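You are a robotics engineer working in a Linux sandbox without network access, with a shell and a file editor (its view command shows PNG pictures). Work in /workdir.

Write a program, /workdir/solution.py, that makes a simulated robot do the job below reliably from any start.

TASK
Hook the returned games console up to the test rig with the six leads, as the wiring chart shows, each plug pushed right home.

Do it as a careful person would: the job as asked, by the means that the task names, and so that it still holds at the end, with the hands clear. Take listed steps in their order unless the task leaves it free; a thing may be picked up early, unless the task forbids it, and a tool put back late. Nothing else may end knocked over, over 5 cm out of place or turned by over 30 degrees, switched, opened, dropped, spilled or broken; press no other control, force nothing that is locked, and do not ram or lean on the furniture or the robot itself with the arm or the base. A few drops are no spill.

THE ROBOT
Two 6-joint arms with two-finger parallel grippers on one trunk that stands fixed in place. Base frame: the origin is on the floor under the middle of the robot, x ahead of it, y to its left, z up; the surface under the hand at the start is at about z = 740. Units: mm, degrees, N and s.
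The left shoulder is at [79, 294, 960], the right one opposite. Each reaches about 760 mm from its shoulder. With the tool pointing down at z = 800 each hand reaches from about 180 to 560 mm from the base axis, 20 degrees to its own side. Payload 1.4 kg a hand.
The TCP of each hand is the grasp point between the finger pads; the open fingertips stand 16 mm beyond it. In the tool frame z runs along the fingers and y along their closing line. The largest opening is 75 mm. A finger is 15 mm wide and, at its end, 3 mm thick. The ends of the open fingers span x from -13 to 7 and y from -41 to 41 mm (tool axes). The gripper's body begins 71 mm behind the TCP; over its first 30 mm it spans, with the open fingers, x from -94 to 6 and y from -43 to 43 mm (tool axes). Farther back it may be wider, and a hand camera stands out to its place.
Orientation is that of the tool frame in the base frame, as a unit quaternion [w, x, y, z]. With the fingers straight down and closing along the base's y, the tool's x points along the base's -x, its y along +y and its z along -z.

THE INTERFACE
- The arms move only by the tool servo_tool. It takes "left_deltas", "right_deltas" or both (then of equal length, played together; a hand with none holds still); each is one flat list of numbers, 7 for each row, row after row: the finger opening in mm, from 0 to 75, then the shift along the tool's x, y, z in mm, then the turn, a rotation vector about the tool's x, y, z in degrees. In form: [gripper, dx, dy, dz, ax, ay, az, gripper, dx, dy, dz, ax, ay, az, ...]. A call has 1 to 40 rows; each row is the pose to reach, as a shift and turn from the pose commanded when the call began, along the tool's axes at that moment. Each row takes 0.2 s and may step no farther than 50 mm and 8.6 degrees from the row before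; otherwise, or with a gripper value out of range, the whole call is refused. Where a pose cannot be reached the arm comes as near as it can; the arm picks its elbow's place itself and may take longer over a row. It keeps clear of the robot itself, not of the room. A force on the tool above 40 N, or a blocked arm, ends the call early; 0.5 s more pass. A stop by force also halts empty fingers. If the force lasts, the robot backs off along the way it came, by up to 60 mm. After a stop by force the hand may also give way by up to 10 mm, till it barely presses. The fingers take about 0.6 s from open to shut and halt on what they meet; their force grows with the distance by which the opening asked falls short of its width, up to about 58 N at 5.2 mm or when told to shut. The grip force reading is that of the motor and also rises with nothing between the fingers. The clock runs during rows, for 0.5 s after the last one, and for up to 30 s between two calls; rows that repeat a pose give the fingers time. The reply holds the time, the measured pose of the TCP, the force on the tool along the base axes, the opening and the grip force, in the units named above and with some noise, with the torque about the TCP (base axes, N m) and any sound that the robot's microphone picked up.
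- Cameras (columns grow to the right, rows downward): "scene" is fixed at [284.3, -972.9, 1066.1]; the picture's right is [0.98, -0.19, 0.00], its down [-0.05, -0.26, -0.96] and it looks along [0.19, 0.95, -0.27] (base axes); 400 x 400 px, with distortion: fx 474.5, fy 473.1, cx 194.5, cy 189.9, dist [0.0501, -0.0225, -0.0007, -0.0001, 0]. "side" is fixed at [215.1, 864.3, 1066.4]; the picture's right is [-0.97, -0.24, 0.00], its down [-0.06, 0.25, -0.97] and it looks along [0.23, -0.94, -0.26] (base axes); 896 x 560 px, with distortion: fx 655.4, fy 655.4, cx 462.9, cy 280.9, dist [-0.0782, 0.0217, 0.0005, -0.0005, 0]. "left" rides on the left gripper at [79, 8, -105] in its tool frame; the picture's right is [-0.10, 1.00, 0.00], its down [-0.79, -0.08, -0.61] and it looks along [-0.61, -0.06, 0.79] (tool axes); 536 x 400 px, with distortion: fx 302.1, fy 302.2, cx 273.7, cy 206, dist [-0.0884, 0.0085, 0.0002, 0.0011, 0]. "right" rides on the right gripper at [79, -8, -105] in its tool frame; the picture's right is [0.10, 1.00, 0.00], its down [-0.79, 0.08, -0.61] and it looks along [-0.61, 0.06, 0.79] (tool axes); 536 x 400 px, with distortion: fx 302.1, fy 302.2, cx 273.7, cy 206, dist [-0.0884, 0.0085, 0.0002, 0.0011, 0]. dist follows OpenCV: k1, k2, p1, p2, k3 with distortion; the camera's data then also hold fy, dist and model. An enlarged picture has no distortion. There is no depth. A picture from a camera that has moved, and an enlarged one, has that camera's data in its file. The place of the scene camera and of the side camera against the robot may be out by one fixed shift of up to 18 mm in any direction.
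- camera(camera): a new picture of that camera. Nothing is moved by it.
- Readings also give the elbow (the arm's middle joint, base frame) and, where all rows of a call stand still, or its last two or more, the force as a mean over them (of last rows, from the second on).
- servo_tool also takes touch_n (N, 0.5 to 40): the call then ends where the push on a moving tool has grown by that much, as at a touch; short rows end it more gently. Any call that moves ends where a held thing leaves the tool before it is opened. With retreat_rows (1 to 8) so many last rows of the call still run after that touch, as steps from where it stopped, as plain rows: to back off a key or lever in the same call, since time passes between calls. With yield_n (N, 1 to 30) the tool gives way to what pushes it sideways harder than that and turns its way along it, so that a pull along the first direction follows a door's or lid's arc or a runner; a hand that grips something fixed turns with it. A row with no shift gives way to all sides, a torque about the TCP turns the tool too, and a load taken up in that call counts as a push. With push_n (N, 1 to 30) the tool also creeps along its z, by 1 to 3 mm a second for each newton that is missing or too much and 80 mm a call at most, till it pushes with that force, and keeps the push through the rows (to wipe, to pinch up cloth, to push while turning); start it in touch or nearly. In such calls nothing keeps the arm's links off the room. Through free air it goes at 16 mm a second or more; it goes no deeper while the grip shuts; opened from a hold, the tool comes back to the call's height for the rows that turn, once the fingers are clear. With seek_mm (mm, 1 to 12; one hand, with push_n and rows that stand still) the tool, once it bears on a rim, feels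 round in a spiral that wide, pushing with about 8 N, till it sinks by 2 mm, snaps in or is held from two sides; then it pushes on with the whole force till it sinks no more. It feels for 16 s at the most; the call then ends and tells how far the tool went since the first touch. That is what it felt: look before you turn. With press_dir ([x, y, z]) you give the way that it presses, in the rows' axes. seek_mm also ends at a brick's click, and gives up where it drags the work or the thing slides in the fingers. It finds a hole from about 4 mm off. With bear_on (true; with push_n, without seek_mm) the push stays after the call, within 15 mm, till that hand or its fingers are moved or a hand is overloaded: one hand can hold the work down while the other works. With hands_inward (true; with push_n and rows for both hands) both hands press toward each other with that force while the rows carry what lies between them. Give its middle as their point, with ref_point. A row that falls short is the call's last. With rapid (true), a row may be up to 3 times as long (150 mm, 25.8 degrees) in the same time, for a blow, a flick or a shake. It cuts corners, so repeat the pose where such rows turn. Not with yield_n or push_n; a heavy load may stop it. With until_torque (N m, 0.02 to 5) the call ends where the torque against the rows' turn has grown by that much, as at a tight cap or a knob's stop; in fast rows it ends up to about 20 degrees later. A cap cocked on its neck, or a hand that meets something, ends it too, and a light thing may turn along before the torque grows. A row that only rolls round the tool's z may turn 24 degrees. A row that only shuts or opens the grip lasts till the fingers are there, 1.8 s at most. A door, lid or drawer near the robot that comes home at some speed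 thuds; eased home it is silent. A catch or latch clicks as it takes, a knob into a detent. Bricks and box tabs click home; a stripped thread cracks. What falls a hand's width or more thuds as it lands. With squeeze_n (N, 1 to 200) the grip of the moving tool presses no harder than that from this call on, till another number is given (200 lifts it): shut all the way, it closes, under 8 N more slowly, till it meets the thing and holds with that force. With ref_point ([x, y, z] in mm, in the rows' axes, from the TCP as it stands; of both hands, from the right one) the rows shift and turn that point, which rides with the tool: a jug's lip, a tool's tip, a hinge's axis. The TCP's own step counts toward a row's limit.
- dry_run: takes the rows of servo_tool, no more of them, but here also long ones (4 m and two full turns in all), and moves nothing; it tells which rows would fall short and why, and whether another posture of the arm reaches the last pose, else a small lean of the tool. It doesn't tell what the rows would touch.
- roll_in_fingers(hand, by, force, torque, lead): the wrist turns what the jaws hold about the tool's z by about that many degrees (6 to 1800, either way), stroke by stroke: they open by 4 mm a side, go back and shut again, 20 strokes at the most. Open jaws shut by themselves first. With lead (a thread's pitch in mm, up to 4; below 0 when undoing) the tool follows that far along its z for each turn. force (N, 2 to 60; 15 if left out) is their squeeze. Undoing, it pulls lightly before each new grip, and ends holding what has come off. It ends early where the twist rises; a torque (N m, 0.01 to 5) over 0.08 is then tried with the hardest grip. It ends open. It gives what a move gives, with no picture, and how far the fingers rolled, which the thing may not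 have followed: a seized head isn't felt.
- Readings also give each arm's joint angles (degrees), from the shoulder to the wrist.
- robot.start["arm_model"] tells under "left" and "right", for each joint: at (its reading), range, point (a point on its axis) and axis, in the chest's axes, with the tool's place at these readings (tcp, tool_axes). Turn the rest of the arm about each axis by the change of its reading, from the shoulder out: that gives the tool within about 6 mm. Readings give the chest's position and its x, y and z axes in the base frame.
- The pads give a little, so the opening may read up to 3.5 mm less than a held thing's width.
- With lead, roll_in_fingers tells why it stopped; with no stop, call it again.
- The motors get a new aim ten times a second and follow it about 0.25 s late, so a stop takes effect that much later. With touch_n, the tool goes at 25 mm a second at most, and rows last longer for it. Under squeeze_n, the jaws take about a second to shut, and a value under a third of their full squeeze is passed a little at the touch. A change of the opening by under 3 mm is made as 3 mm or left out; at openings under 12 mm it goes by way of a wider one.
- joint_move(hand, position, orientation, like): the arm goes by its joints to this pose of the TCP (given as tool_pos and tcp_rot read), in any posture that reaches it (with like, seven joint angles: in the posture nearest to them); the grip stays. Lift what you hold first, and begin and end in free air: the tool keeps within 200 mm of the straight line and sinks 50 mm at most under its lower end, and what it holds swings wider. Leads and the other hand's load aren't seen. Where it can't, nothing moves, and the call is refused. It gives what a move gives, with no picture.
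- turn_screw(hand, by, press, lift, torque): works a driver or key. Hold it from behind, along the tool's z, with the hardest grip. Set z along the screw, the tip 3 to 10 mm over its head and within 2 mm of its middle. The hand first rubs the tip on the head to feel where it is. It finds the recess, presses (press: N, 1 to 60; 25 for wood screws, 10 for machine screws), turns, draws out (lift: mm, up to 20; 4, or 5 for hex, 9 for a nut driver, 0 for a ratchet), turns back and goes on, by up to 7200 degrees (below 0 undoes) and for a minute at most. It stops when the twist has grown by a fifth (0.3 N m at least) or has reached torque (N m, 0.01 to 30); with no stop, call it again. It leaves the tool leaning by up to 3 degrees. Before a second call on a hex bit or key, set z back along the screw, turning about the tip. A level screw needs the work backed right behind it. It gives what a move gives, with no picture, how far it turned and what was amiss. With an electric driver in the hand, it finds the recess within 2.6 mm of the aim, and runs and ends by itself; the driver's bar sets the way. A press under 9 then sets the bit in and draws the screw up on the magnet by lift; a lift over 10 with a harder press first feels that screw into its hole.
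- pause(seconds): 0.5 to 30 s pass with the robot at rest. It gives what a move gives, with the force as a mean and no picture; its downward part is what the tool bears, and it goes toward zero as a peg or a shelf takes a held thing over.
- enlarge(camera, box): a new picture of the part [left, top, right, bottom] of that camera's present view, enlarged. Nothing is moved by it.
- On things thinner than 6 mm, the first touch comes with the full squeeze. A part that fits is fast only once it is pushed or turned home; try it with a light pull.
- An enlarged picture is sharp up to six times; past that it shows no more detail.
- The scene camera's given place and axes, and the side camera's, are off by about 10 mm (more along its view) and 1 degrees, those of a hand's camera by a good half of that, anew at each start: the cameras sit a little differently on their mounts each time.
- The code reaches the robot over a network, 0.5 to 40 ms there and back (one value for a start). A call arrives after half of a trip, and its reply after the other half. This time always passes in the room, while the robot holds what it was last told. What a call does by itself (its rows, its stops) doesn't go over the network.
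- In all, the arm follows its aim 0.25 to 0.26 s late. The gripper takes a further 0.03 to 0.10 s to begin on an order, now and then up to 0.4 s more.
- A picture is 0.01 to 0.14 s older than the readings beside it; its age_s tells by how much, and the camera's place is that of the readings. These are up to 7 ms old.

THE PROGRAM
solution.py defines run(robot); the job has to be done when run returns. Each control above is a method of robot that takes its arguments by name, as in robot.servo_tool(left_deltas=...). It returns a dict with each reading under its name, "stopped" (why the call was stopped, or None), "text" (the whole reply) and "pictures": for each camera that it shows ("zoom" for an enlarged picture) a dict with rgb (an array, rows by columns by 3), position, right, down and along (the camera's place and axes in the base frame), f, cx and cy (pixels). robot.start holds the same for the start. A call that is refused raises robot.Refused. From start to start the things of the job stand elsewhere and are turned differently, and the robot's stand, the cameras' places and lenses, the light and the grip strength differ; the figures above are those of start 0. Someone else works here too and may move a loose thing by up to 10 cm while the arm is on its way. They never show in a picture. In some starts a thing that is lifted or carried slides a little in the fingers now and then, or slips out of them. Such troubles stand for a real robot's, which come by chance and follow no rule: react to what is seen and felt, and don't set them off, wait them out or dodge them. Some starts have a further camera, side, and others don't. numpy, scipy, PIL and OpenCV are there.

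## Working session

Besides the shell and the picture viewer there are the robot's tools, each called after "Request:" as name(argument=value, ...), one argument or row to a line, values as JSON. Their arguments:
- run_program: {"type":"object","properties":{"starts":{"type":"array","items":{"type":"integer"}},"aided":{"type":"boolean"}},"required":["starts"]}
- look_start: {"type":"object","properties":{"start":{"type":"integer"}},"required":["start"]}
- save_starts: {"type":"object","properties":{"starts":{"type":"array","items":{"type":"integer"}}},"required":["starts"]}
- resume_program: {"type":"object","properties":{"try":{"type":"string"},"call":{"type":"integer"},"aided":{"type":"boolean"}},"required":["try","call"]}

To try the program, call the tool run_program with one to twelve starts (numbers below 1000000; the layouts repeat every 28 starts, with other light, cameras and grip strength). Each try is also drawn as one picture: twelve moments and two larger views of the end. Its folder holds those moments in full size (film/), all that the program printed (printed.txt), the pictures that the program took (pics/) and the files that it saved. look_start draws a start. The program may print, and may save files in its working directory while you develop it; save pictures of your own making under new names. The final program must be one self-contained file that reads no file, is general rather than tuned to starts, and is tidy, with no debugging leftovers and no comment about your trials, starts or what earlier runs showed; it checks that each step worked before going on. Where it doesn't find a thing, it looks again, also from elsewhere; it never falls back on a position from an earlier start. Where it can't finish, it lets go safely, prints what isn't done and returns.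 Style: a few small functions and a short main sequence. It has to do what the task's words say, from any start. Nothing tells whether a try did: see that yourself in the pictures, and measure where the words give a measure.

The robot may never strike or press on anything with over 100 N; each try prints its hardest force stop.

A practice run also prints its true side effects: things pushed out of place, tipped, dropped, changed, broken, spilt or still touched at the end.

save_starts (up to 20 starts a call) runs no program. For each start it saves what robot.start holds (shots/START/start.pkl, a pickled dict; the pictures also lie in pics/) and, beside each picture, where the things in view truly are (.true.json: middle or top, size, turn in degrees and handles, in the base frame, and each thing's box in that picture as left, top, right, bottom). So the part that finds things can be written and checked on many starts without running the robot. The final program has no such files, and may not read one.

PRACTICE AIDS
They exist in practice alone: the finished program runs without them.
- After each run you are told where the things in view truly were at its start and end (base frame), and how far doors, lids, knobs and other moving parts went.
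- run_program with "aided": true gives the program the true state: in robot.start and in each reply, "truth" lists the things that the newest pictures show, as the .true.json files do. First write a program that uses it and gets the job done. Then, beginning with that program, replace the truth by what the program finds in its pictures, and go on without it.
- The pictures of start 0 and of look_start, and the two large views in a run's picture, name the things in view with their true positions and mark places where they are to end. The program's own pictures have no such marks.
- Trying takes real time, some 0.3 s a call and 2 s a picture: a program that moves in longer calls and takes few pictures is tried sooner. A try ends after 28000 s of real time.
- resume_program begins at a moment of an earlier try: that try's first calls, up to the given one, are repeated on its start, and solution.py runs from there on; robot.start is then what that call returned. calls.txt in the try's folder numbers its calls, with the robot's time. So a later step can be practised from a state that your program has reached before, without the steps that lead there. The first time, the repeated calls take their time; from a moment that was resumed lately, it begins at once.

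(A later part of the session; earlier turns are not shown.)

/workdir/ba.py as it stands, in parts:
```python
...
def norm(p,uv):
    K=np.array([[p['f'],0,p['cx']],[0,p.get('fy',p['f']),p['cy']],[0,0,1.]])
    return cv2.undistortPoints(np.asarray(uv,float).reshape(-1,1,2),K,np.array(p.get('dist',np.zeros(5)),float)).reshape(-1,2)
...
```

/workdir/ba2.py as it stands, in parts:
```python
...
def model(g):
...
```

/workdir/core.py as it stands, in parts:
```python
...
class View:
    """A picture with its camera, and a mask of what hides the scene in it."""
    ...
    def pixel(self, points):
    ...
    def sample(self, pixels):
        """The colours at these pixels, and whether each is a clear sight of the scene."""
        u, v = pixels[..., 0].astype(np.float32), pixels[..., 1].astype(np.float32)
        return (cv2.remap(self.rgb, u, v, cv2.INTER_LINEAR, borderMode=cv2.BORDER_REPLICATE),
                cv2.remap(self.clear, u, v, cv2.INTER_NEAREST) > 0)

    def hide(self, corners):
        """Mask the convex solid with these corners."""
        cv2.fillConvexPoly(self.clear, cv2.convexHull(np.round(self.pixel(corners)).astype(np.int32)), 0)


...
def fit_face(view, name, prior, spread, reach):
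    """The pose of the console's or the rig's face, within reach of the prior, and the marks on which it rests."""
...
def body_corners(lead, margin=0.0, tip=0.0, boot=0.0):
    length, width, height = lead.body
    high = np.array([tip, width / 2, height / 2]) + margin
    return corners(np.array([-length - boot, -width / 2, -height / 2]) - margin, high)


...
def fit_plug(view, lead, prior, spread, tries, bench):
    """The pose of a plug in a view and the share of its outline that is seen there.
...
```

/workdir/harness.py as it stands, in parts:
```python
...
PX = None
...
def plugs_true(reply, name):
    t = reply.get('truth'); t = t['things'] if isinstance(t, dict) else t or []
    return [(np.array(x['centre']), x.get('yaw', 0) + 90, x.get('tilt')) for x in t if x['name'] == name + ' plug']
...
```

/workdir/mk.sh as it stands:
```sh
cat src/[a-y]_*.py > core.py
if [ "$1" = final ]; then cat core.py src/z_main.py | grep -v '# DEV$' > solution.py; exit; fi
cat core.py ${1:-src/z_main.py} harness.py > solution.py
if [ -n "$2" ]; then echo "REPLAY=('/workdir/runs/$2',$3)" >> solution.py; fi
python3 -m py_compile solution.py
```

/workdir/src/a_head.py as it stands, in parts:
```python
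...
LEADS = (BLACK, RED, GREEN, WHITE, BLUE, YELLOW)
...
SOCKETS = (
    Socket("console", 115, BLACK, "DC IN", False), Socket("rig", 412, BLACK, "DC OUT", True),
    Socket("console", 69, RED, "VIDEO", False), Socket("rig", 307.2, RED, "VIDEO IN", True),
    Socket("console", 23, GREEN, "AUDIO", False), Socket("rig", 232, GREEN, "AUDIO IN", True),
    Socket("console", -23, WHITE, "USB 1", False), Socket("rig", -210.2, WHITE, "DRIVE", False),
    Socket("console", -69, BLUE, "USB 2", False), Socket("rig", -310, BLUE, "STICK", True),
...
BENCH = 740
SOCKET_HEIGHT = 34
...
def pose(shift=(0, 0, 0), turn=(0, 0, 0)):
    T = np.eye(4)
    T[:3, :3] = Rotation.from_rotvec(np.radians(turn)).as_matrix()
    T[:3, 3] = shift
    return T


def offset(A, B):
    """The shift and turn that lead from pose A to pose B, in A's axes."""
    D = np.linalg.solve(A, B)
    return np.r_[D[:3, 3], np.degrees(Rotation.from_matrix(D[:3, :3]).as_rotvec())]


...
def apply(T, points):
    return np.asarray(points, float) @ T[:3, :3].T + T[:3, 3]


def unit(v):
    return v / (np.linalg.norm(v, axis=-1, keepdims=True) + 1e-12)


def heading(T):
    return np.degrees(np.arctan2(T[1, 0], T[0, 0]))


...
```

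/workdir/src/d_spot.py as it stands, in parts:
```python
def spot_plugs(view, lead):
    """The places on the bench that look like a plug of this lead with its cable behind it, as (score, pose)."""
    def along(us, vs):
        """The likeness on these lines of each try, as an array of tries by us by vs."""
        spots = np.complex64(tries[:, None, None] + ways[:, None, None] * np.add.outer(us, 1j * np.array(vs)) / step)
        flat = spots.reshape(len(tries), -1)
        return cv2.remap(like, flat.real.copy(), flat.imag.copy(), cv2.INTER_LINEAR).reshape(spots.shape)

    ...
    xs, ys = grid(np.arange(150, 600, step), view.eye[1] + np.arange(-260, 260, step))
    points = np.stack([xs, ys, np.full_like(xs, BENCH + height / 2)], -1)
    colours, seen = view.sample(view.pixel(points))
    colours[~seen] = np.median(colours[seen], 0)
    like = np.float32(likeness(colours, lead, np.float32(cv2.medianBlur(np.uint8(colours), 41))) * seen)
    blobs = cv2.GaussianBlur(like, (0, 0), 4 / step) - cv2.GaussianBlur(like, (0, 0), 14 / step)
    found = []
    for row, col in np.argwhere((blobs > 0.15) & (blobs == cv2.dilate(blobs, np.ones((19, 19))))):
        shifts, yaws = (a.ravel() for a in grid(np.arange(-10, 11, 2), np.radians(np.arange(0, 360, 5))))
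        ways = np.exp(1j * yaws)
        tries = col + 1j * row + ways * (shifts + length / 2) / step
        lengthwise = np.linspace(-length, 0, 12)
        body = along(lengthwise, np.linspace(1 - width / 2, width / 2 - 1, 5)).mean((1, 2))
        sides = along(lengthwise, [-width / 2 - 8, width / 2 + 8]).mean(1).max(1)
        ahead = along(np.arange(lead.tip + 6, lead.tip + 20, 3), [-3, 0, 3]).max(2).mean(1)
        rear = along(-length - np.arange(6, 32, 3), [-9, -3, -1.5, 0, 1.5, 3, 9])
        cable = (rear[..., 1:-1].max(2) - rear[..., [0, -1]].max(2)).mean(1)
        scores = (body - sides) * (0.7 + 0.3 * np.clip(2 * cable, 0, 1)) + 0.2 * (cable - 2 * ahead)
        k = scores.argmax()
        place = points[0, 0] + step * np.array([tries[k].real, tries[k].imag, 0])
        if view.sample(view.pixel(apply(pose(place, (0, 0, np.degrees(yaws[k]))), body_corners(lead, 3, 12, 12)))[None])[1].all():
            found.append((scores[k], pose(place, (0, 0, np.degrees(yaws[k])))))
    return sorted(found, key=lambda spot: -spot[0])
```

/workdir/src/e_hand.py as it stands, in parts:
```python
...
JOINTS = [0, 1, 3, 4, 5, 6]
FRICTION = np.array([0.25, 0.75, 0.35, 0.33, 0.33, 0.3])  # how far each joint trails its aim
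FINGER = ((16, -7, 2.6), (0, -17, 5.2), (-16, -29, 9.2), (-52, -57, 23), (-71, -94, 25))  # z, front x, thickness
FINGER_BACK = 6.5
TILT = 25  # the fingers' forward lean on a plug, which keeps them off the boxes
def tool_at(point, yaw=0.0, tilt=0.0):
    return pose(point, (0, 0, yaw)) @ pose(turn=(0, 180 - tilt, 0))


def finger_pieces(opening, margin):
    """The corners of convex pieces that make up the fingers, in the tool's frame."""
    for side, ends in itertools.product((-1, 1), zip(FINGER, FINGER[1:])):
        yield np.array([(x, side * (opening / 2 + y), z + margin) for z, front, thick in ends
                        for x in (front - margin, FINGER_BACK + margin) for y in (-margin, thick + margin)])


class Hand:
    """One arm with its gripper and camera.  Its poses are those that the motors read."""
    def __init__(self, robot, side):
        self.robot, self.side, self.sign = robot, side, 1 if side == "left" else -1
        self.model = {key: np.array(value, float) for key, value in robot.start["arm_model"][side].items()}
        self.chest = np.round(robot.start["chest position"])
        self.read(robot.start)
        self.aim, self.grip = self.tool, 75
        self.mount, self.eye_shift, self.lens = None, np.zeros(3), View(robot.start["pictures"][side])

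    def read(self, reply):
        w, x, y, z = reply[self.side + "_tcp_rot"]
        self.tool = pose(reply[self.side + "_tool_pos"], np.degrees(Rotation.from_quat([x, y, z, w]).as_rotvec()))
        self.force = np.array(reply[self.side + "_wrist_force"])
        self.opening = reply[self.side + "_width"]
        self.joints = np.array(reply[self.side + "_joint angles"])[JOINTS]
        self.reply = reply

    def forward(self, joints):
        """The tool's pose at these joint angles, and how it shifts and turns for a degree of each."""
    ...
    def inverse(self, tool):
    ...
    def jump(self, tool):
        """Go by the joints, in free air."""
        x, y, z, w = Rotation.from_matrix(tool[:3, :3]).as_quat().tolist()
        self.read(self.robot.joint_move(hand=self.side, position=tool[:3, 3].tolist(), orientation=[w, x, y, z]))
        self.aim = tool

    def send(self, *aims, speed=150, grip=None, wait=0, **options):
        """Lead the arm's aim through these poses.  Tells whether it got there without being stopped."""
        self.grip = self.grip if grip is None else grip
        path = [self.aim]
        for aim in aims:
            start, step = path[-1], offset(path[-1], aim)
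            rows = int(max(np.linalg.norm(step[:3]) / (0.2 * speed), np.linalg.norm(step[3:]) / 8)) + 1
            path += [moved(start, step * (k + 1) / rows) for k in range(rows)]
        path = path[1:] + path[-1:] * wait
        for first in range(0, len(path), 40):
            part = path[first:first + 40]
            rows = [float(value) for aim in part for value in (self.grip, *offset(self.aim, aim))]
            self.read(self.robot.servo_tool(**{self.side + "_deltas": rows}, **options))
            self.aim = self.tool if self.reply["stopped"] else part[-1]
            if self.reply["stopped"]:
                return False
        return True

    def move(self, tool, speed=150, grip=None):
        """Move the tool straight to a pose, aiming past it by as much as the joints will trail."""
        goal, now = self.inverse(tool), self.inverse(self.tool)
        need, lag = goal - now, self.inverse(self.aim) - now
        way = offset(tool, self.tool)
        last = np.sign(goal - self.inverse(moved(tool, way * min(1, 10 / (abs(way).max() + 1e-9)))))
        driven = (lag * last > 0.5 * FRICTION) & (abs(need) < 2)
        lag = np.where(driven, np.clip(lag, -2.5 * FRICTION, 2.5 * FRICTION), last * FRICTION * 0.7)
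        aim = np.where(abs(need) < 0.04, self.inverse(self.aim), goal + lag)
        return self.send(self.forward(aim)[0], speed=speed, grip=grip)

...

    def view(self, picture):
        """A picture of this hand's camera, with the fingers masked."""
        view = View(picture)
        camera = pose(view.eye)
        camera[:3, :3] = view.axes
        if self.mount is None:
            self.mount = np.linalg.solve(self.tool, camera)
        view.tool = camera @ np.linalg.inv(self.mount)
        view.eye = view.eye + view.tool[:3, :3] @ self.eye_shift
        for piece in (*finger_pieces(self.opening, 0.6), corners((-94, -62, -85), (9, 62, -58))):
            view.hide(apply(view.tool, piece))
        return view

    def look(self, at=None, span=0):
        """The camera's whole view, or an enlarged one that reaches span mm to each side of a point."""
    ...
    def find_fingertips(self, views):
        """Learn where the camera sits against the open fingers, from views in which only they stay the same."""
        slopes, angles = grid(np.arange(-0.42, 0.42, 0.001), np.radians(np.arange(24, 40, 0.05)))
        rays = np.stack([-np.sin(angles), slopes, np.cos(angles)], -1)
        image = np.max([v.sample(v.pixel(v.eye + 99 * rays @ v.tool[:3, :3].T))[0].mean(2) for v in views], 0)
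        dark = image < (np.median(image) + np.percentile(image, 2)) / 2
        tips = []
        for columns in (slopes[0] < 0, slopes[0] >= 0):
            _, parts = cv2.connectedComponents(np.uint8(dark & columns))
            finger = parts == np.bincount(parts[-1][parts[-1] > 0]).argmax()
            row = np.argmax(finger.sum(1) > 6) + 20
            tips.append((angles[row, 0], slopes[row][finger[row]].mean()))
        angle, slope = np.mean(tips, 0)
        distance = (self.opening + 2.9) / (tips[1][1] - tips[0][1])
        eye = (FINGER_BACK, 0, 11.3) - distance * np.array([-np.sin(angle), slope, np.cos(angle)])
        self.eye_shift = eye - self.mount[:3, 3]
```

View /workdir/tmp/a.png

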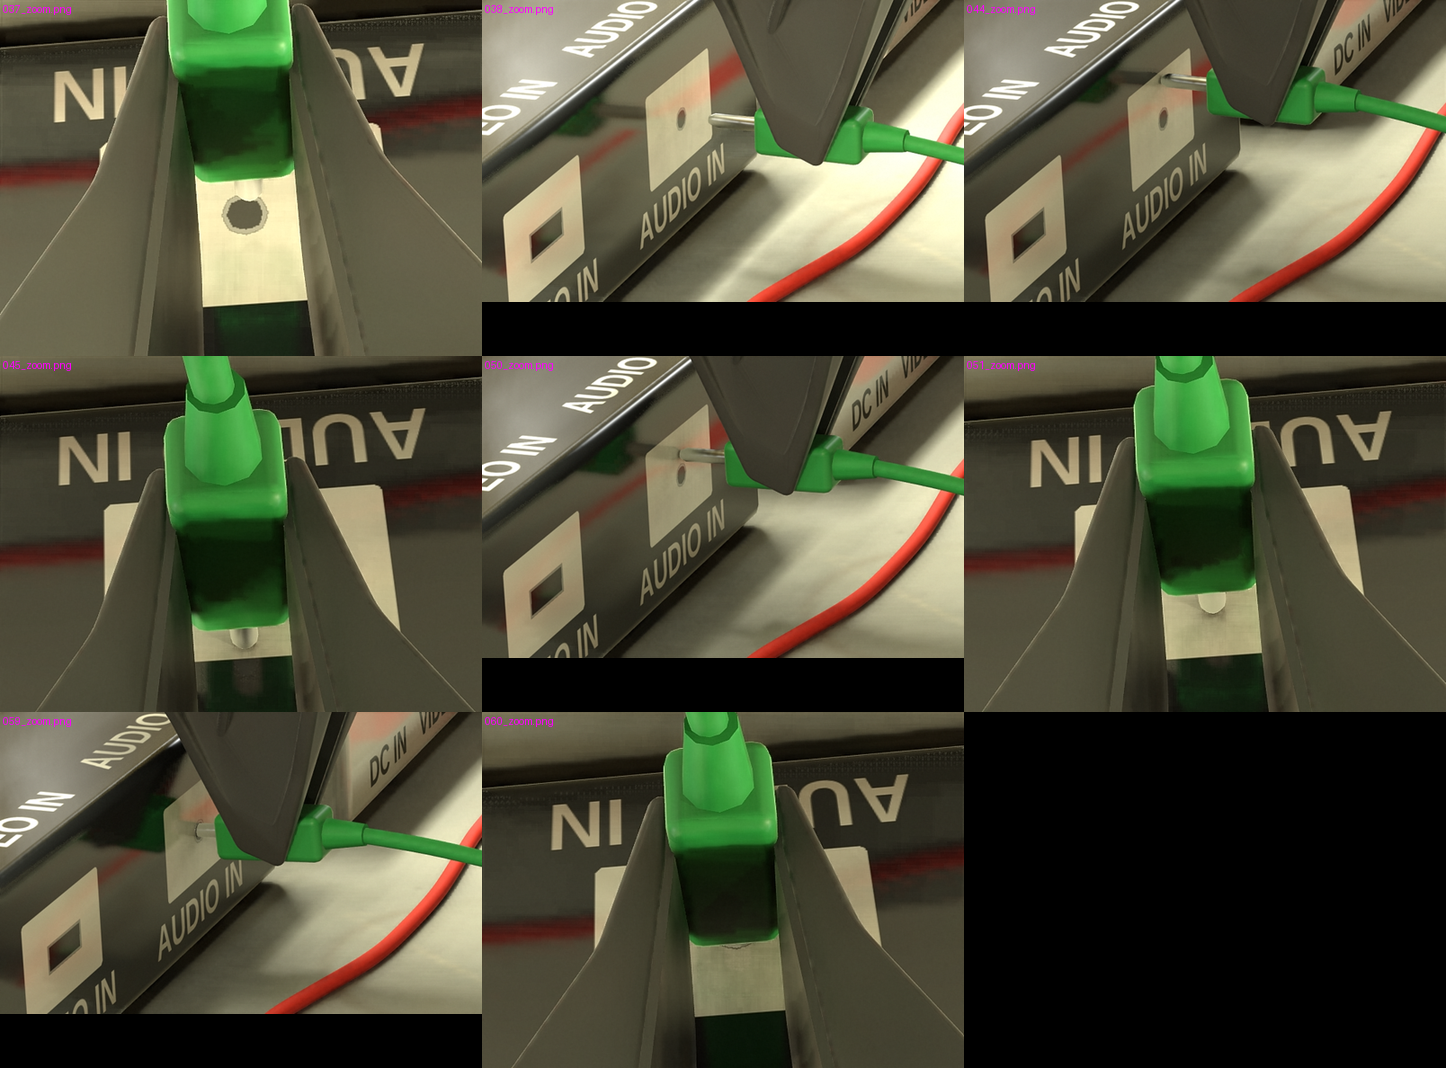

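```bash
cd /workdir && cp -r src src_old1 && python3 - <<'E'
import re
p='src/d_spot.py'; s=open(p).read()
a=s.index('        shifts, yaws'); b=s.index('        k = scores.argmax()')
s=s[:a]+'''        shifts = np.add.outer(np.arange(-10, 11, 2) + length / 2, [-2j, 0, 2j]).ravel()
        ways = np.repeat(np.exp(1j * np.radians(np.arange(0, 360, 5))), len(shifts))
        tries = col + 1j * row + ways * np.resize(shifts, len(ways)) / step
        lengthwise = np.linspace(2 - length, -2, 10)
        body = along(lengthwise, [2 - width / 2, 0, width / 2 - 2]).mean(1).min(1)
        sides = along(lengthwise, [-width / 2 - 8, width / 2 + 8]).mean(1).max(1)
        ahead = along(np.arange(lead.tip + 7, lead.tip + 20, 3), [-3, 0, 3]).max(2).mean(1)
        rear = along(-length - np.arange(8, 32, 3), [-9, -3, -1.5, 0, 1.5, 3, 9])
        shoulders = rear[..., [0, -1]].max(2).mean(1)
        cable = rear[..., 1:-1].max(2).mean(1) - shoulders
        scores = (body - np.max([sides, ahead, shoulders], 0)) * (0.5 + 0.5 * np.clip(2 * cable, 0, 1)) + 0.1 * cable
'''+'''        k = scores.argmax()
        plug = pose(points[0, 0] + step * np.array([tries[k].real, tries[k].imag, 0]), (0, 0, np.angle(ways[k], True)))
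        if scores[k] > 0.25 and view.sample(view.pixel(apply(plug, body_corners(lead, 1, 6, 10)))[None])[1].all():
            found.append((scores[k], plug))
    return sorted(found, key=lambda spot: -spot[0])
'''
open(p,'w').write(s)

p='src/e_hand.py'; s=open(p).read()
a=s.index('    def move(self'); b=s.index('    def view(self')
s=s[:a]+'''    def can_reach(self, tool):
        joints, (low, high) = self.inverse(tool), self.model["range"][JOINTS].T
        there = abs(offset(self.forward(joints)[0], tool)).max() < 1
        return there and joints[2] < high[2] - 15 and (joints > low + 3).all() and (joints < high - 3).all()

    def line_up(self, tool, way, within, tries=4):
        """Come to rest at a pose with each joint's friction already taken up for going on along the way."""
        goal = self.inverse(tool)
        run_up = goal - self.inverse(pose(-5 * np.asarray(way)) @ tool)
        drive = np.sign(run_up) * FRICTION
        run_up = np.sign(run_up) * np.maximum(abs(run_up), 2 * FRICTION + 0.2)
        self.lag, self.drive = self.lag - self.drive + drive, drive
        for _ in range(tries):
            self.send(self.forward(goal + self.lag - run_up)[0], (self.forward(goal + self.lag)[0], 20), speed=100)
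            self.lag += np.clip(goal - self.inverse(self.tool), -1.5, 1.5)
            say('   line', offset(tool, self.tool))  # DEV
            if np.linalg.norm(self.tool[:3, 3] - tool[:3, 3]) < within:
                break

    def aim_for(self, tool, push=(0, 0, 0), point=(0, 0, 0)):
        """The aim that brings the lined-up tool to a pose, and makes a point of it push there with a force."""
        joints = self.inverse(tool)
        wrench = np.r_[push, np.cross(tool[:3, :3] @ point, push) * np.radians(1)]
        torque = np.degrees(self.forward(joints)[1].T @ wrench) / 1000
        return self.forward(joints + self.lag + np.degrees(torque / STIFFNESS))[0]

    def relax(self):
        """Stop pushing on what the tool holds or touches."""
        self.send(self.forward(self.inverse(self.tool) + self.lag - self.drive)[0])

'''+s[b:]
s=s.replace('''        """Lead the arm's aim through these poses.  Tells whether it got there without being stopped."""''','''        """Lead the arm's aim through these poses, or pairs of a pose and a speed.  Tells if nothing stopped it."""''')
s=s.replace('''        for aim in aims:
            start, step = path[-1], offset(path[-1], aim)
            rows = int(max(np.linalg.norm(step[:3]) / (0.2 * speed), np.linalg.norm(step[3:]) / 8)) + 1
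''','''        for aim, pace in (aim if isinstance(aim, tuple) else (aim, speed) for aim in aims):
            start, step = path[-1], offset(path[-1], aim)
            rows = int(max(np.linalg.norm(step[:3]) / (0.2 * pace), np.linalg.norm(step[3:]) / 8)) + 1
''')
s=s.replace('''FRICTION = np.array([0.25, 0.75, 0.35, 0.33, 0.33, 0.3])  # how far each joint trails its aim
''','''FRICTION = np.array([0.22, 0.6, 0.5, 0.33, 0.3, 0.28])  # how far each joint trails its aim
STIFFNESS = np.array([80, 80, 80, 10, 10, 10])  # N m to the radian
''')
s=s.replace('''        self.aim, self.grip = self.tool, 75
''','''        self.aim, self.grip, self.lag, self.drive = self.tool, 75, np.zeros(6), np.zeros(6)
''')
s=s.replace("self.mount, self.eye_shift, self.lens = None, np.zeros(3), View(robot.start[\"pictures\"][side])","self.mount, self.eye_shift, self.lens = None, np.zeros(3), View(robot.start[\"pictures\"][side])\n        self.bench, self.faces = None, {}")
s=s.replace("        self.eye_shift = eye - self.mount[:3, 3]\n","        self.eye_shift = eye - self.mount[:3, 3]\n        self.bench = np.median(views[1].rgb[:150].reshape(-1, 3), 0)\n")
open(p,'w').write(s)
E
cat > src/f_find.py <<'E'


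# ---------------------------------------------------------------- finding things

def park(hand):
    hand.send(pose((0, 0, max(0, 860 - hand.aim[2, 3]))) @ hand.aim, tool_at((330, hand.sign * 480, 900)),
              speed=240, grip=75)


def get_ready(hand):
    """Learn how the camera sits against the fingers."""
    views = []
    hand.jump(tool_at((380, hand.sign * 350, 880), 0, -5))
    for y in (330, 200, 70):
        hand.send(tool_at((380, hand.sign * y, 880), 0, -5), speed=240)
        views.append(hand.look())
    hand.find_fingertips(views)


def search_face(view, name, guess, shifts):
    """The best fit of a face near the guess or at one of the shifts along it."""
    best = guess, ()
    for shift in shifts:
        best = max(best, fit_face(view, name, guess @ pose((0, shift, 0)), (20, 40, 12, 4, 4, 5), 24),
                   key=lambda fit: len(fit[1]))
        if len(best[1]) >= 13:
            break
    return best


def find_face(hand, name, guess):
    """Where this hand finds the rig's or the console's face, or None."""
    for y, x in ((150, 420), (60, 410), (260, 410), (110, 380), (200, 440)):
        spot = guess[1, 3] + hand.sign * (y + 100 if name == "rig" else y - 110)
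        hand.send(tool_at((x, spot, 835), 0, 20), speed=240, grip=75)
        view = hand.look()
        face, used = search_face(view, name, guess, (0, -35, 35, -70, 70, -105, 105, -140, 140))
        say(name, 'face', offset(np.eye(4), face), len(used))  # DEV
        if len(used) >= 12:
            middle = apply(face, (0, used[:, 0].mean(), 0))
            place = view.tool[:3, 3] + (middle - view.tool[:3, 3]) @ face[:3, :3]
            return pose(place - (0, used[:, 0].mean(), 0))


def survey(hand, shift=0):
    """Views of the bench on this hand's side."""
    views = []
    for x, y in ((315, -60), (315, 150), (315, 360), (455, 400), (455, 210), (455, 20)):
        hand.send(tool_at((x + shift, hand.sign * (y + 60) + hand.faces["rig"][1, 3] + 2 * shift, 930), 0, -10),
                  speed=240, grip=75)
        views.append(hand.look())
    return views


def loose_plugs(hand, views, lead, seated):
    """The likely places of the lead's loose plugs, the likeliest first."""
    found = []
    for score, plug in sorted((spot for view in views for spot in spot_plugs(view, lead)), key=lambda s: -s[0]):
        if any(np.linalg.norm(plug[:2, 3] - apply(hand.faces[s.face], (20, s.y, 0))[:2]) < 65 for s in seated
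               if s.lead is lead) and abs(heading(plug)) < 30:
            continue
        same = [spot for spot in found if np.linalg.norm(spot[1][:3, 3] - plug[:3, 3]) < 50]
        if same:
            same[0][0] += 0.3 * score * (same[0][1][:3, 0] @ plug[:3, 0] > 0.8)
        else:
            found.append([score, plug])
    found.sort(key=lambda spot: -spot[0])
    say(lead.name, [(round(float(s), 2), *np.r_[p[:2, 3], heading(p)].astype(int).tolist()) for s, p in found[:4]])  # DEV
    return [plug for _, plug in found]
E
cat > src/g_pick.py <<'E'


# ---------------------------------------------------------------- picking up

def steps(xs=(0,), ys=(0,), zs=(0,), pitches=(0,), yaws=(0,)):
    return np.array(list(itertools.product(xs, ys, zs, (0,), pitches, yaws)), float)


def plan_hold(hand, lead, plug, opening):
    """The tool's pose on a lying plug, in the plug's frame, within the joints' range and clear of the boxes."""
    fingers = np.vstack([np.linspace(piece[:4], piece[4:], 8).reshape(-1, 3) for piece in finger_pieces(opening, 0)])
    best = None
    for lean, yaw, tilt in itertools.product((0, -6, 6, -12, 12, -18, 18), (0, -12, 12), (TILT, TILT + 10)):
        rise = FINGERTIP + opening / 2 * abs(np.sin(np.radians(lean))) / 2
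        hold = pose((4 - lead.body[0], 0, -lead.body[2] / 2), (0, 0, yaw)) @ pose(turn=(lean, 0, 0))
        hold = hold @ tool_at((0, 0, rise), 0, tilt)
        low = apply(plug @ hold, fingers)
        low = low[(low[:, 2] < plug[2, 3] + 55) & (abs(low[:, 1] - hand.faces["rig"][1, 3]) < 470)]
        by_console = abs(low[:, 1] - hand.faces["console"][1, 3]) < 170
        room = np.where(by_console, hand.faces["console"][0, 3], hand.faces["rig"][0, 3]) - low[:, 0]
        cost = abs(lean) + abs(yaw) + (tilt - TILT) + 3 * max(0, 5 - room.min(initial=5))
        if (best is None or cost < best[0]) and all(hand.can_reach(pose((0, 0, z)) @ plug @ hold) for z in (0, 60)):
            best = cost, hold, (lean, yaw, tilt, room.min(initial=99).round())
    say('  hold', best and best[2])  # DEV
    return best and best[1]


def pick_up(hand, lead, plug):
    """Take the plug that lies about there.  Gives its pose in the tool's frame, or None."""
    length, width, height = lead.body
    opening, down = width + 16, (0, 0, -1)
    hold = plan_hold(hand, lead, plug, opening)
    if hold is None:
        return None
    hand.send(pose((0, 0, 90)) @ plug @ pose((-15, 0, 0)) @ hold, speed=240, grip=75)
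    near = [spot for _, spot in spot_plugs(hand.look(), lead) if np.linalg.norm(spot[:3, 3] - plug[:3, 3]) < 90]
    if not near:
        return None
    plug = near[0]
    for rise, span, reach in ((None, 60, 6), (45, 48, 8), (18, 36, 6)):
        if rise:
            hold = plan_hold(hand, lead, plug, opening)
            if hold is None:
                return None
            hand.grip = opening if rise < 20 else opening + 14
            hand.line_up(pose((0, 0, rise)) @ plug @ hold, down, 2, 1 + (rise < 20))
        shifts = np.arange(-reach, reach + 1, 2)
        seen, share = fit_plug(hand.look(apply(plug, (-length / 2, 0, 0)), span), lead, plug,
                               (reach + 3, reach + 3, reach, 3, 3, 6), steps(shifts, shifts, yaws=(-4, 0, 4)), hand.bench)
        say('  plug', offset(pose(), seen)[:3], offset(plug, seen), share)  # DEV
        if share < 0.35:
            return None
        plug = pose(seen[:3, 3], (0, 0, heading(seen)))
    for depth in (5, 9, 13):
        goal = pose((0, 0, -depth)) @ plug @ hold
        hand.send(hand.aim_for(goal), speed=30)
        say('  down', offset(plug, hand.tool)[:3] - hold[:3, 3])  # DEV
        if hand.tool[2, 3] > goal[2, 3] + 2.5:
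            break
    held = np.linalg.solve(hand.tool, seen)
    hand.send(hand.aim, grip=0, wait=3)
    say('  width', hand.opening - width)  # DEV
    if not -3.5 < hand.opening - width < 1.2:
        hand.send(hand.aim, pose((0, 0, 60)) @ hand.aim, grip=opening)
        return None
    hand.send(pose((0, 0, 40)) @ hand.aim, speed=100)
    return between_pads(held, lead)


def between_pads(held, lead):
    """The pose to which the closing pads bring a plug."""
    middle, way = apply(held, (-lead.body[0] / 2, 0, 0)) * (1, 0, 1), unit(held[:3, 0] * (1, 0, 1))
    return pose(middle + way * lead.body[0] / 2, (0, np.degrees(np.arctan2(-way[2], way[0])), 0))


def see_held(hand, lead, held, view):
    """The held plug's pose in the tool's frame as a view shows it, and the share of its outline that is seen."""
    view.clear[:] = 1
    shifts = np.arange(-4, 4.1, 1)
    plug, share = fit_plug(view, lead, view.tool @ held, (2, 0.7, 1, 1, 3, 1), steps(shifts, pitches=(-4, 0, 4)),
                           hand.bench)
    return np.linalg.solve(view.tool, plug), share
E
sed -i 's/^FINGER_BACK = 6.5/FINGER_BACK = 6.5\nFINGERTIP = 16.5  # how far below the TCP the leaning fingers end/' src/e_hand.py
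cat > src/h_dock.py <<'E'


# ---------------------------------------------------------------- plugging in

class Dock:
    """A held plug before its socket.  Places are those of the plug's tip in the socket's frame.

    The motors read the tool's turn wrongly by some degrees.  The face's seen turn tells by how much, so turns are
    reckoned from it, while shifts go along the base's axes, to which the boxes stand square.
    """

    def __init__(self, hand, socket, held):
        self.hand, self.socket, self.lead, self.held = hand, socket, socket.lead, held
        self.origin, self.turn = apply(hand.faces[socket.face], (0, socket.y, 0)), np.eye(4)

    def tip(self):
        return self.held @ pose((self.lead.tip, 0, 0))

    def tool_for(self, place, angles=(0, 0, 0)):
        square = pose(place, angles) @ np.linalg.inv(self.tip())
        tool = self.turn @ square
        tool[:3, 3] = self.origin + square[:3, 3]
        return tool

    def where(self):
        square = self.turn.T @ self.hand.tool
        square[:3, 3] = self.hand.tool[:3, 3] - self.origin
        return offset(np.eye(4), square @ self.tip())

    def see(self, reach, spread):
        """Look at the face again.  Tells whether it was found."""
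        view = self.hand.look()
        view.hide(apply(view.tool @ self.held, body_corners(self.lead, 0.5)))
        at = view.tool[:3, 3]
        prior = pose(at) @ self.turn @ pose(self.origin - at - (0, self.socket.y, 0))
        face, used = fit_face(view, self.socket.face, prior, spread, reach)
        own = (abs(used[:, 0] - self.socket.y) < 25).sum()
        say('  face', offset(prior @ pose((0, self.socket.y, 0)), face @ pose((0, self.socket.y, 0))), len(used), own)  # DEV
        if len(used) < 6:
            return False
        self.turn[:3, :3] = face[:3, :3]
        self.origin = at + (apply(face, (0, self.socket.y, 0)) - at) @ face[:3, :3]
        return True

    def line_up(self, place, within=0.5, tries=4):
        self.hand.line_up(self.tool_for(place), (1, 0, 0), within, tries)

    def aim(self, place, force=0.0):
        return self.hand.aim_for(self.tool_for(place), (force, 0, 0), self.tip()[:3, 3])

    def rescale(self, depth):
        """Slide the supposed plug along the camera's line of sight, which no picture would show, by this depth."""
        sight = self.tip()[:3, 3] - self.hand.mount[:3, 3] - self.hand.eye_shift
        self.held = pose(sight * depth / (sight @ self.held[:3, 0])) @ self.held


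def carry(hand, dock):
    """Bring the lifted plug before its socket, turning it only when well off the boxes."""
    ahead = dock.tool_for((-60, 0, 14))
    away = pose((min(0, ahead[0, 3] - hand.aim[0, 3]), 0, 0)) @ hand.aim
    hand.send(away, ahead, speed=150)


def plug_in(hand, socket, held):
    lead = socket.lead
    dock = Dock(hand, socket, held)
    seen, share = see_held(hand, lead, held, hand.look(apply(hand.tool @ held, (-14, 0, 0)), 28))
    say('  held', offset(np.linalg.inv(tool_at((4 - lead.body[0], 0, FINGERTIP - lead.body[2] / 2), 0, TILT)), held), offset(held, seen), share)
    carry(hand, dock)
    dock.line_up((-35, 0, 28), 3, 1)
    if not dock.see(24, (15, 15, 12, 4, 4, 5)):
        return False
    dock.line_up((-16, 0, 16), 2, 2)
    dock.see(8, (6, 6, 6, 2, 2, 2))
    dock.line_up((-9, 0, 0), 1)
    dock.see(4, (3, 3, 3, 1.5, 1.5, 1.5))
    seen, share = see_held(hand, lead, held, hand.look(apply(hand.tool @ held, (-8, 0, 0)), 30))
    say('  held', offset(held, seen), share, 'w', hand.opening - lead.body[1])
    say('  at', dock.where(), truth_near(hand, lead))
    dock.line_up((-9, 0, 7), 1)
    hand.send(dock.aim((6, 0, 7), 2), speed=15, wait=1)
    say('  touch', dock.where(), hand.force)
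    dock.see(4, (3, 3, 3, 1.5, 1.5, 1.5))
    say('  TOUCH', lead.name, dock.where(), truth_near(hand, lead))
    dock.rescale(-dock.where()[0])
    hand.send(dock.aim((-12, 0, 7)), speed=60)
    for y, z in ((0, 0), (0, -1.2), (0, 1.2), (1.2, 0), (-1.2, 0), (0, -2.4), (0, 2.4)):
        dock.line_up((-8, y, z))
        dock.see(4, (2, 2, 2, 1, 1, 1))
        if np.hypot(*(dock.where()[1:3] - (y, z))) > 0.5:
            dock.line_up((-8, y, z))
        say('  at', dock.where(), truth_near(hand, lead))
        hand.send(dock.aim((lead.tip, y, z)), speed=15, wait=1)
        say('  peck', dock.where(), hand.force, hand.reply.get('heard'))
        hand.send(dock.aim((lead.tip, y, z), 4), speed=30, wait=1)
        say('  PECK', (y, z), dock.where(), hand.force, hand.reply.get('heard'))
        if dock.where()[0] > 3.5:
            break
        hand.send(dock.aim((-12, y, z)), speed=60)
    else:
        return False
    for force in (10, 16, 22, 28, 34):
        home = (lead.tip, y, z)
        ramp = [dock.aim(home, f) for f in np.linspace(4, force, 5)]
        hand.send(*ramp[1:], ramp[-1], ramp[-1], *ramp[::-1], speed=200)
        say('  push', force, dock.where(), hand.force, hand.reply.get('heard'), hand.reply['stopped'])
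        if hand.reply.get("heard"):
            break
    snapped = bool(hand.reply.get("heard"))
    hand.relax()
    dock.see(12, (10, 5, 3, 1, 1, 3))
    say('  HOME', lead.name, snapped, force, dock.where(), truth_near(hand, lead))
    if not snapped:
        hand.send(dock.aim((-15, y, z)), speed=60)
    return snapped


def truth_near(hand, lead):
    found = plugs_true(hand.robot.last, lead.name)
    return [np.r_[c, (y + 180) % 360 - 180, t or 0] for c, y, t in found if np.linalg.norm(c - hand.tool[:3, 3]) < 60]
E
cat > src/z_main.py <<'E'


def let_go(hand, lead):
    hand.send(hand.aim, grip=lead.body[1] + 10, wait=2)
    hand.send(pose((-10, 0, 30)) @ hand.aim, pose((-30, 0, 80)) @ hand.aim, speed=100)


def run(robot):
    hands = {side: Hand(robot, side) for side in ("left", "right")}
    guess, places, seated = pose((535, -60, BENCH + SOCKET_HEIGHT)), {}, []
    for hand in hands.values():
        get_ready(hand)
        guess = hand.faces["rig"] = find_face(hand, "rig", guess)
        hand.faces["console"] = find_face(hand, "console", guess @ pose((-10, 0, 0)))
        views = survey(hand)
        for lead in LEADS:
            if lead.hand == hand.side:
                places[lead] = sorted(loose_plugs(hand, views, lead, seated)[:2], key=lambda p: p[1, 3] * hand.sign)
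        park(hand)
    for lead in sorted(places, key=lambda lead: -max(p[0, 3] for p in places[lead])):
        hand = hands[lead.hand]
        jobs = list(zip([s for s in SOCKETS if s.lead is lead], places[lead], places[lead][::-1]))
        jobs.sort(key=lambda job: -np.linalg.norm(apply(hand.faces[job[0].face], (-60, job[0].y, 0)) - job[2][:3, 3]))
        for k, (socket, plug, _) in enumerate(jobs):
            say('==', lead.name, socket.label)
            held = None
            for attempt in range(2):
                if k or attempt:
                    hand.send(tool_at((np.clip(plug[0, 3] - 15, 300, 455), plug[1, 3], 900), 0, -10), speed=240, grip=75)
                    found = [p for p in loose_plugs(hand, [hand.look()], lead, seated) if np.linalg.norm(p[:3, 3] - plug[:3, 3]) < 200]
                    if not found:
                        continue
                    plug = found[0]
                held = pick_up(hand, lead, plug)
                if held is not None:
                    break
            if held is None:
                say('FAILED pick'); break
            if not plug_in(hand, socket, held):
                say('FAILED plug'); hand.send(pose((-60, 0, -20)) @ hand.aim); let_go(hand, lead); break
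            seated.append(socket)
            let_go(hand, lead)
        park(hand)
    say('seated', len(seated))
E
cat >> harness.py <<'E'
_say = say
_LOG = []
def say(*a):
    line = '[%d %.0fs] ' % (PX.n, PX.t) + ' '.join(str(round(float(x), 2)) if isinstance(x, (float, np.floating)) else str(x) for x in a)
    line = ' '.join(line.replace('array(', '').replace('np.float64', '').split()).replace('[ ', '[')
    _LOG.append(line)
    if PX.f:
        with open('log.txt', 'a') as f: f.write(line + '\n')
    if not PX.f and globals().get('LOUD') or any(w in line for w in ('FAILED', 'seated')): print(line)
E
sh mk.sh && python3 t10.py | awk '{print}' | head -60
```

```text
0 black 1.03x2 1.04x1 bad [(0.49, 3, 540, 237, 85), (0.47, 4, 540, 148, -80)]
0 green 1.10x4 1.10x5 bad [(0.7, 0, 308, 742, 0), (0.48, 5, 393, 149, 80)] 3.0s
1 green 1.10x3 1.10x2 bad [(0.55, 0, 318, 736, -5), (0.47, 3, 400, 108, -75)] 3.0s
2 black 1.05x5 0.78x2 bad [(0.7, 2, 455, 515, -155), (0.6, 4, 532, 101, -85)]
2 red 1.09x4 0.00x0 bad [(0.3, 0, 315, 691, -120)]
2 white 0.67x2 0.71x1 bad [(0.56, 1, 516, -461, 80), (0.41, 2, 515, -352, -80)] 2.6s
3 black 1.03x7 0.76x3 bad [(0.56, 2, 543, 347, 89), (0.51, 3, 538, 189, -90)]
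3 green 1.09x2 1.10x2 bad [(0.51, 2, 446, 157, -85), (0.46, 3, 432, 247, -95)]
3 white 0.76x1 0.91x2 bad [(0.51, 4, 474, 116, 95), (0.48, 5, 493, -49, -90)] 2.7s
4 black 1.05x8 0.00x0 bad [(0.8, 0, 512, 491, -19), (0.39, 1, 525, 479, 0)]
4 red 1.01x4 0.00x0 bad [(0.26, 0, 321, 641, -120)]
4 green 1.10x2 1.09x5 bad [(0.51, 1, 305, 628, 5), (0.5, 3, 413, 49, -85)]
4 blue 1.10x3 0.00x0 bad [] 2.8s
5 black 0.64x4 0.94x2 bad [(0.46, 5, 532, 37, -80)]
5 green 1.10x2 1.10x2 bad [(0.61, 1, 310, 630, 0), (0.49, 5, 443, 33, -85)] 2.9s
6 green 1.10x5 1.09x2 bad [(0.49, 5, 296, -17, -100), (0.48, 4, 310, -12, -100)] 2.6s
7 black 1.03x3 0.88x5 bad [(0.89, 3, 513, 230, -95), (0.82, 3, 514, 217, -90)]
7 green 1.10x2 1.10x3 bad [(0.47, 5, 437, 183, 75), (0.46, 2, 433, 154, -90)]
7 white 1.10x2 1.09x5 bad [(0.48, 3, 543, -243, -95)] 2.9s
8 black 1.05x6 1.04x1 bad [(0.5, 0, 540, 581, 0), (0.48, 2, 552, 311, 85)]
8 green 1.10x3 1.10x5 bad [(0.55, 0, 312, 743, -5), (0.52, 2, 412, 142, -90)]
8 blue 1.07x3 0.00x0 bad [] 2.8s
9 red 1.00x1 0.58x1 bad []
9 green 1.10x5 1.10x4 bad [(0.7, 0, 319, 761, -5), (0.54, 4, 360, 252, -69)] 2.7s
10 black 0.88x6 1.07x5 bad [(0.59, 2, 564, 354, 80), (0.55, 2, 557, 269, -95)]
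10 green 1.10x2 1.10x2 bad [(0.49, 2, 437, 151, -90), (0.48, 3, 438, 230, -100)] 2.8s
11 black 0.00x0 0.00x0 bad []
11 green 1.09x4 1.09x6 bad [(0.49, 4, 376, 228, -90), (0.48, 5, 370, 217, -85)]
11 white 1.06x2 1.08x4 bad [(0.58, 5, 505, -46, -95), (0.47, 4, 504, -112, -95)] 2.5s
```

Request:
run_program(
  starts=[0,8],
  aided=true,
)

```text
start 0: the program ran to its end; ended at 665 s after 454 calls; force stops 64, the hardest at 47 N; side effects: none; picture: runs/019_start0/film.png
truly, at the start (base frame, mm): black lead middle [297.0, 97.0, 742.0]; black plug middle [279.0, 305.0, 746.0], turned 5.0 degrees; black plug middle [314.0, -110.0, 746.0], turned -175.0 degrees; red lead middle [497.0, 212.0, 742.0]; red plug middle [499.0, 419.0, 746.0], turned -1.0 degrees; red plug middle [495.0, 4.0, 746.0], turned 179.0 degrees; green lead middle [389.0, 202.0, 743.0]; green plug middle [384.0, 370.0, 746.0], turned 1.0 degrees; green plug middle [393.0, 34.0, 746.0], turned -179.0 degrees; white lead middle [349.0, -189.0, 742.0]; white plug middle [354.0, -26.0, 745.0], turned 1.0 degrees; white plug middle [327.0, -351.0, 745.0], turned 169.0 degrees; blue lead middle [467.0, -307.0, 742.0]; blue plug middle [451.0, -99.0, 745.0], turned 4.0 degrees; blue plug middle [483.0, -515.0, 745.0], turned -176.0 degrees; yellow lead middle [384.0, -291.0, 742.0]
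truly, at the end (base frame, mm): black lead middle [442.0, 220.0, 758.0]; black plug middle [519.0, 367.0, 774.0], turned -89.0 degrees; black plug middle [519.0, 73.0, 774.0], turned -88.0 degrees; red lead middle [493.0, 209.0, 743.0]; red plug middle [499.0, 416.0, 746.0], turned -2.0 degrees; red plug middle [494.0, 2.0, 746.0], turned -178.0 degrees; green lead middle [390.0, 198.0, 744.0]; green plug middle [385.0, 365.0, 746.0], turned 1.0 degrees; green plug middle [395.0, 30.0, 746.0], turned -180.0 degrees; white lead middle [353.0, -186.0, 742.0]; white plug middle [365.0, -24.0, 745.0], turned 4.0 degrees; white plug middle [320.0, -346.0, 745.0], turned 167.0 degrees; blue lead middle [473.0, -294.0, 742.0]; blue plug middle [465.0, -85.0, 745.0], turned 7.0 degrees; blue plug middle [482.0, -502.0, 745.0], turned -176.0 degrees; yellow lead middle [370.0, -327.0, 742.0]
[63 62s] FAILED pick
[173 197s] FAILED plug
[293 456s] FAILED plug
[321 493s] FAILED pick
[334 512s] FAILED pick
[454 665s] seated 2

start 8: the program ran to its end; ended at 341 s after 271 calls; force stops 3, the hardest at 41 N; side effects: none; picture: runs/019_start8/film.png
truly, at the start (base frame, mm): black lead middle [339.0, 107.0, 742.0]; black plug middle [379.0, 312.0, 746.0], turned -11.0 degrees; black plug middle [298.0, -98.0, 746.0], turned 169.0 degrees; red lead middle [480.0, 202.0, 742.0]; red plug middle [480.0, 410.0, 746.0], turned 0.0 degrees; red plug middle [480.0, -5.0, 746.0], turned -180.0 degrees; green lead middle [407.0, 211.0, 743.0]; green plug middle [427.0, 378.0, 746.0], turned -7.0 degrees; green plug middle [386.0, 44.0, 746.0], turned 173.0 degrees; white lead middle [360.0, -206.0, 742.0]; white plug middle [344.0, -44.0, 745.0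], turned 6.0 degrees; white plug middle [365.0, -370.0, 745.0], turned 178.0 degrees; blue lead middle [506.0, -348.0, 742.0]; blue plug middle [481.0, -141.0, 745.0], turned 7.0 degrees; blue plug middle [532.0, -555.0, 745.0], turned -173.0 degrees; yellow lead middle [406.0, -291.0, 742.0]
truly, at the end (base frame, mm): black lead middle [338.0, 106.0, 742.0]; black plug middle [375.0, 312.0, 746.0], turned -2.0 degrees; black plug middle [297.0, -98.0, 746.0], turned 173.0 degrees; red lead middle [480.0, 202.0, 742.0]; red plug middle [480.0, 410.0, 746.0], turned 0.0 degrees; red plug middle [480.0, -5.0, 746.0], turned -180.0 degrees; green lead middle [382.0, 218.0, 745.0]; green plug middle [422.0, 377.0, 746.0], turned -25.0 degrees; green plug middle [383.0, 51.0, 746.0], turned -175.0 degrees; white lead middle [379.0, -141.0, 750.0]; white plug middle [495.0, -61.0, 773.0], turned -92.0 degrees; white plug middle [335.0, -291.0, 745.0], turned 172.0 degrees; blue lead middle [506.0, -348.0, 742.0]; blue plug middle [481.0, -141.0, 745.0], turned 7.0 degrees; blue plug middle [532.0, -555.0, 745.0], turned -173.0 degrees; yellow lead middle [387.0, -297.0, 744.0]
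[72 73s] FAILED pick
[79 86s] FAILED pick
[104 120s] FAILED pick
[129 155s] FAILED pick
[148 180s] FAILED pick
[267 334s] FAILED plug
[271 341s] seated 0
```

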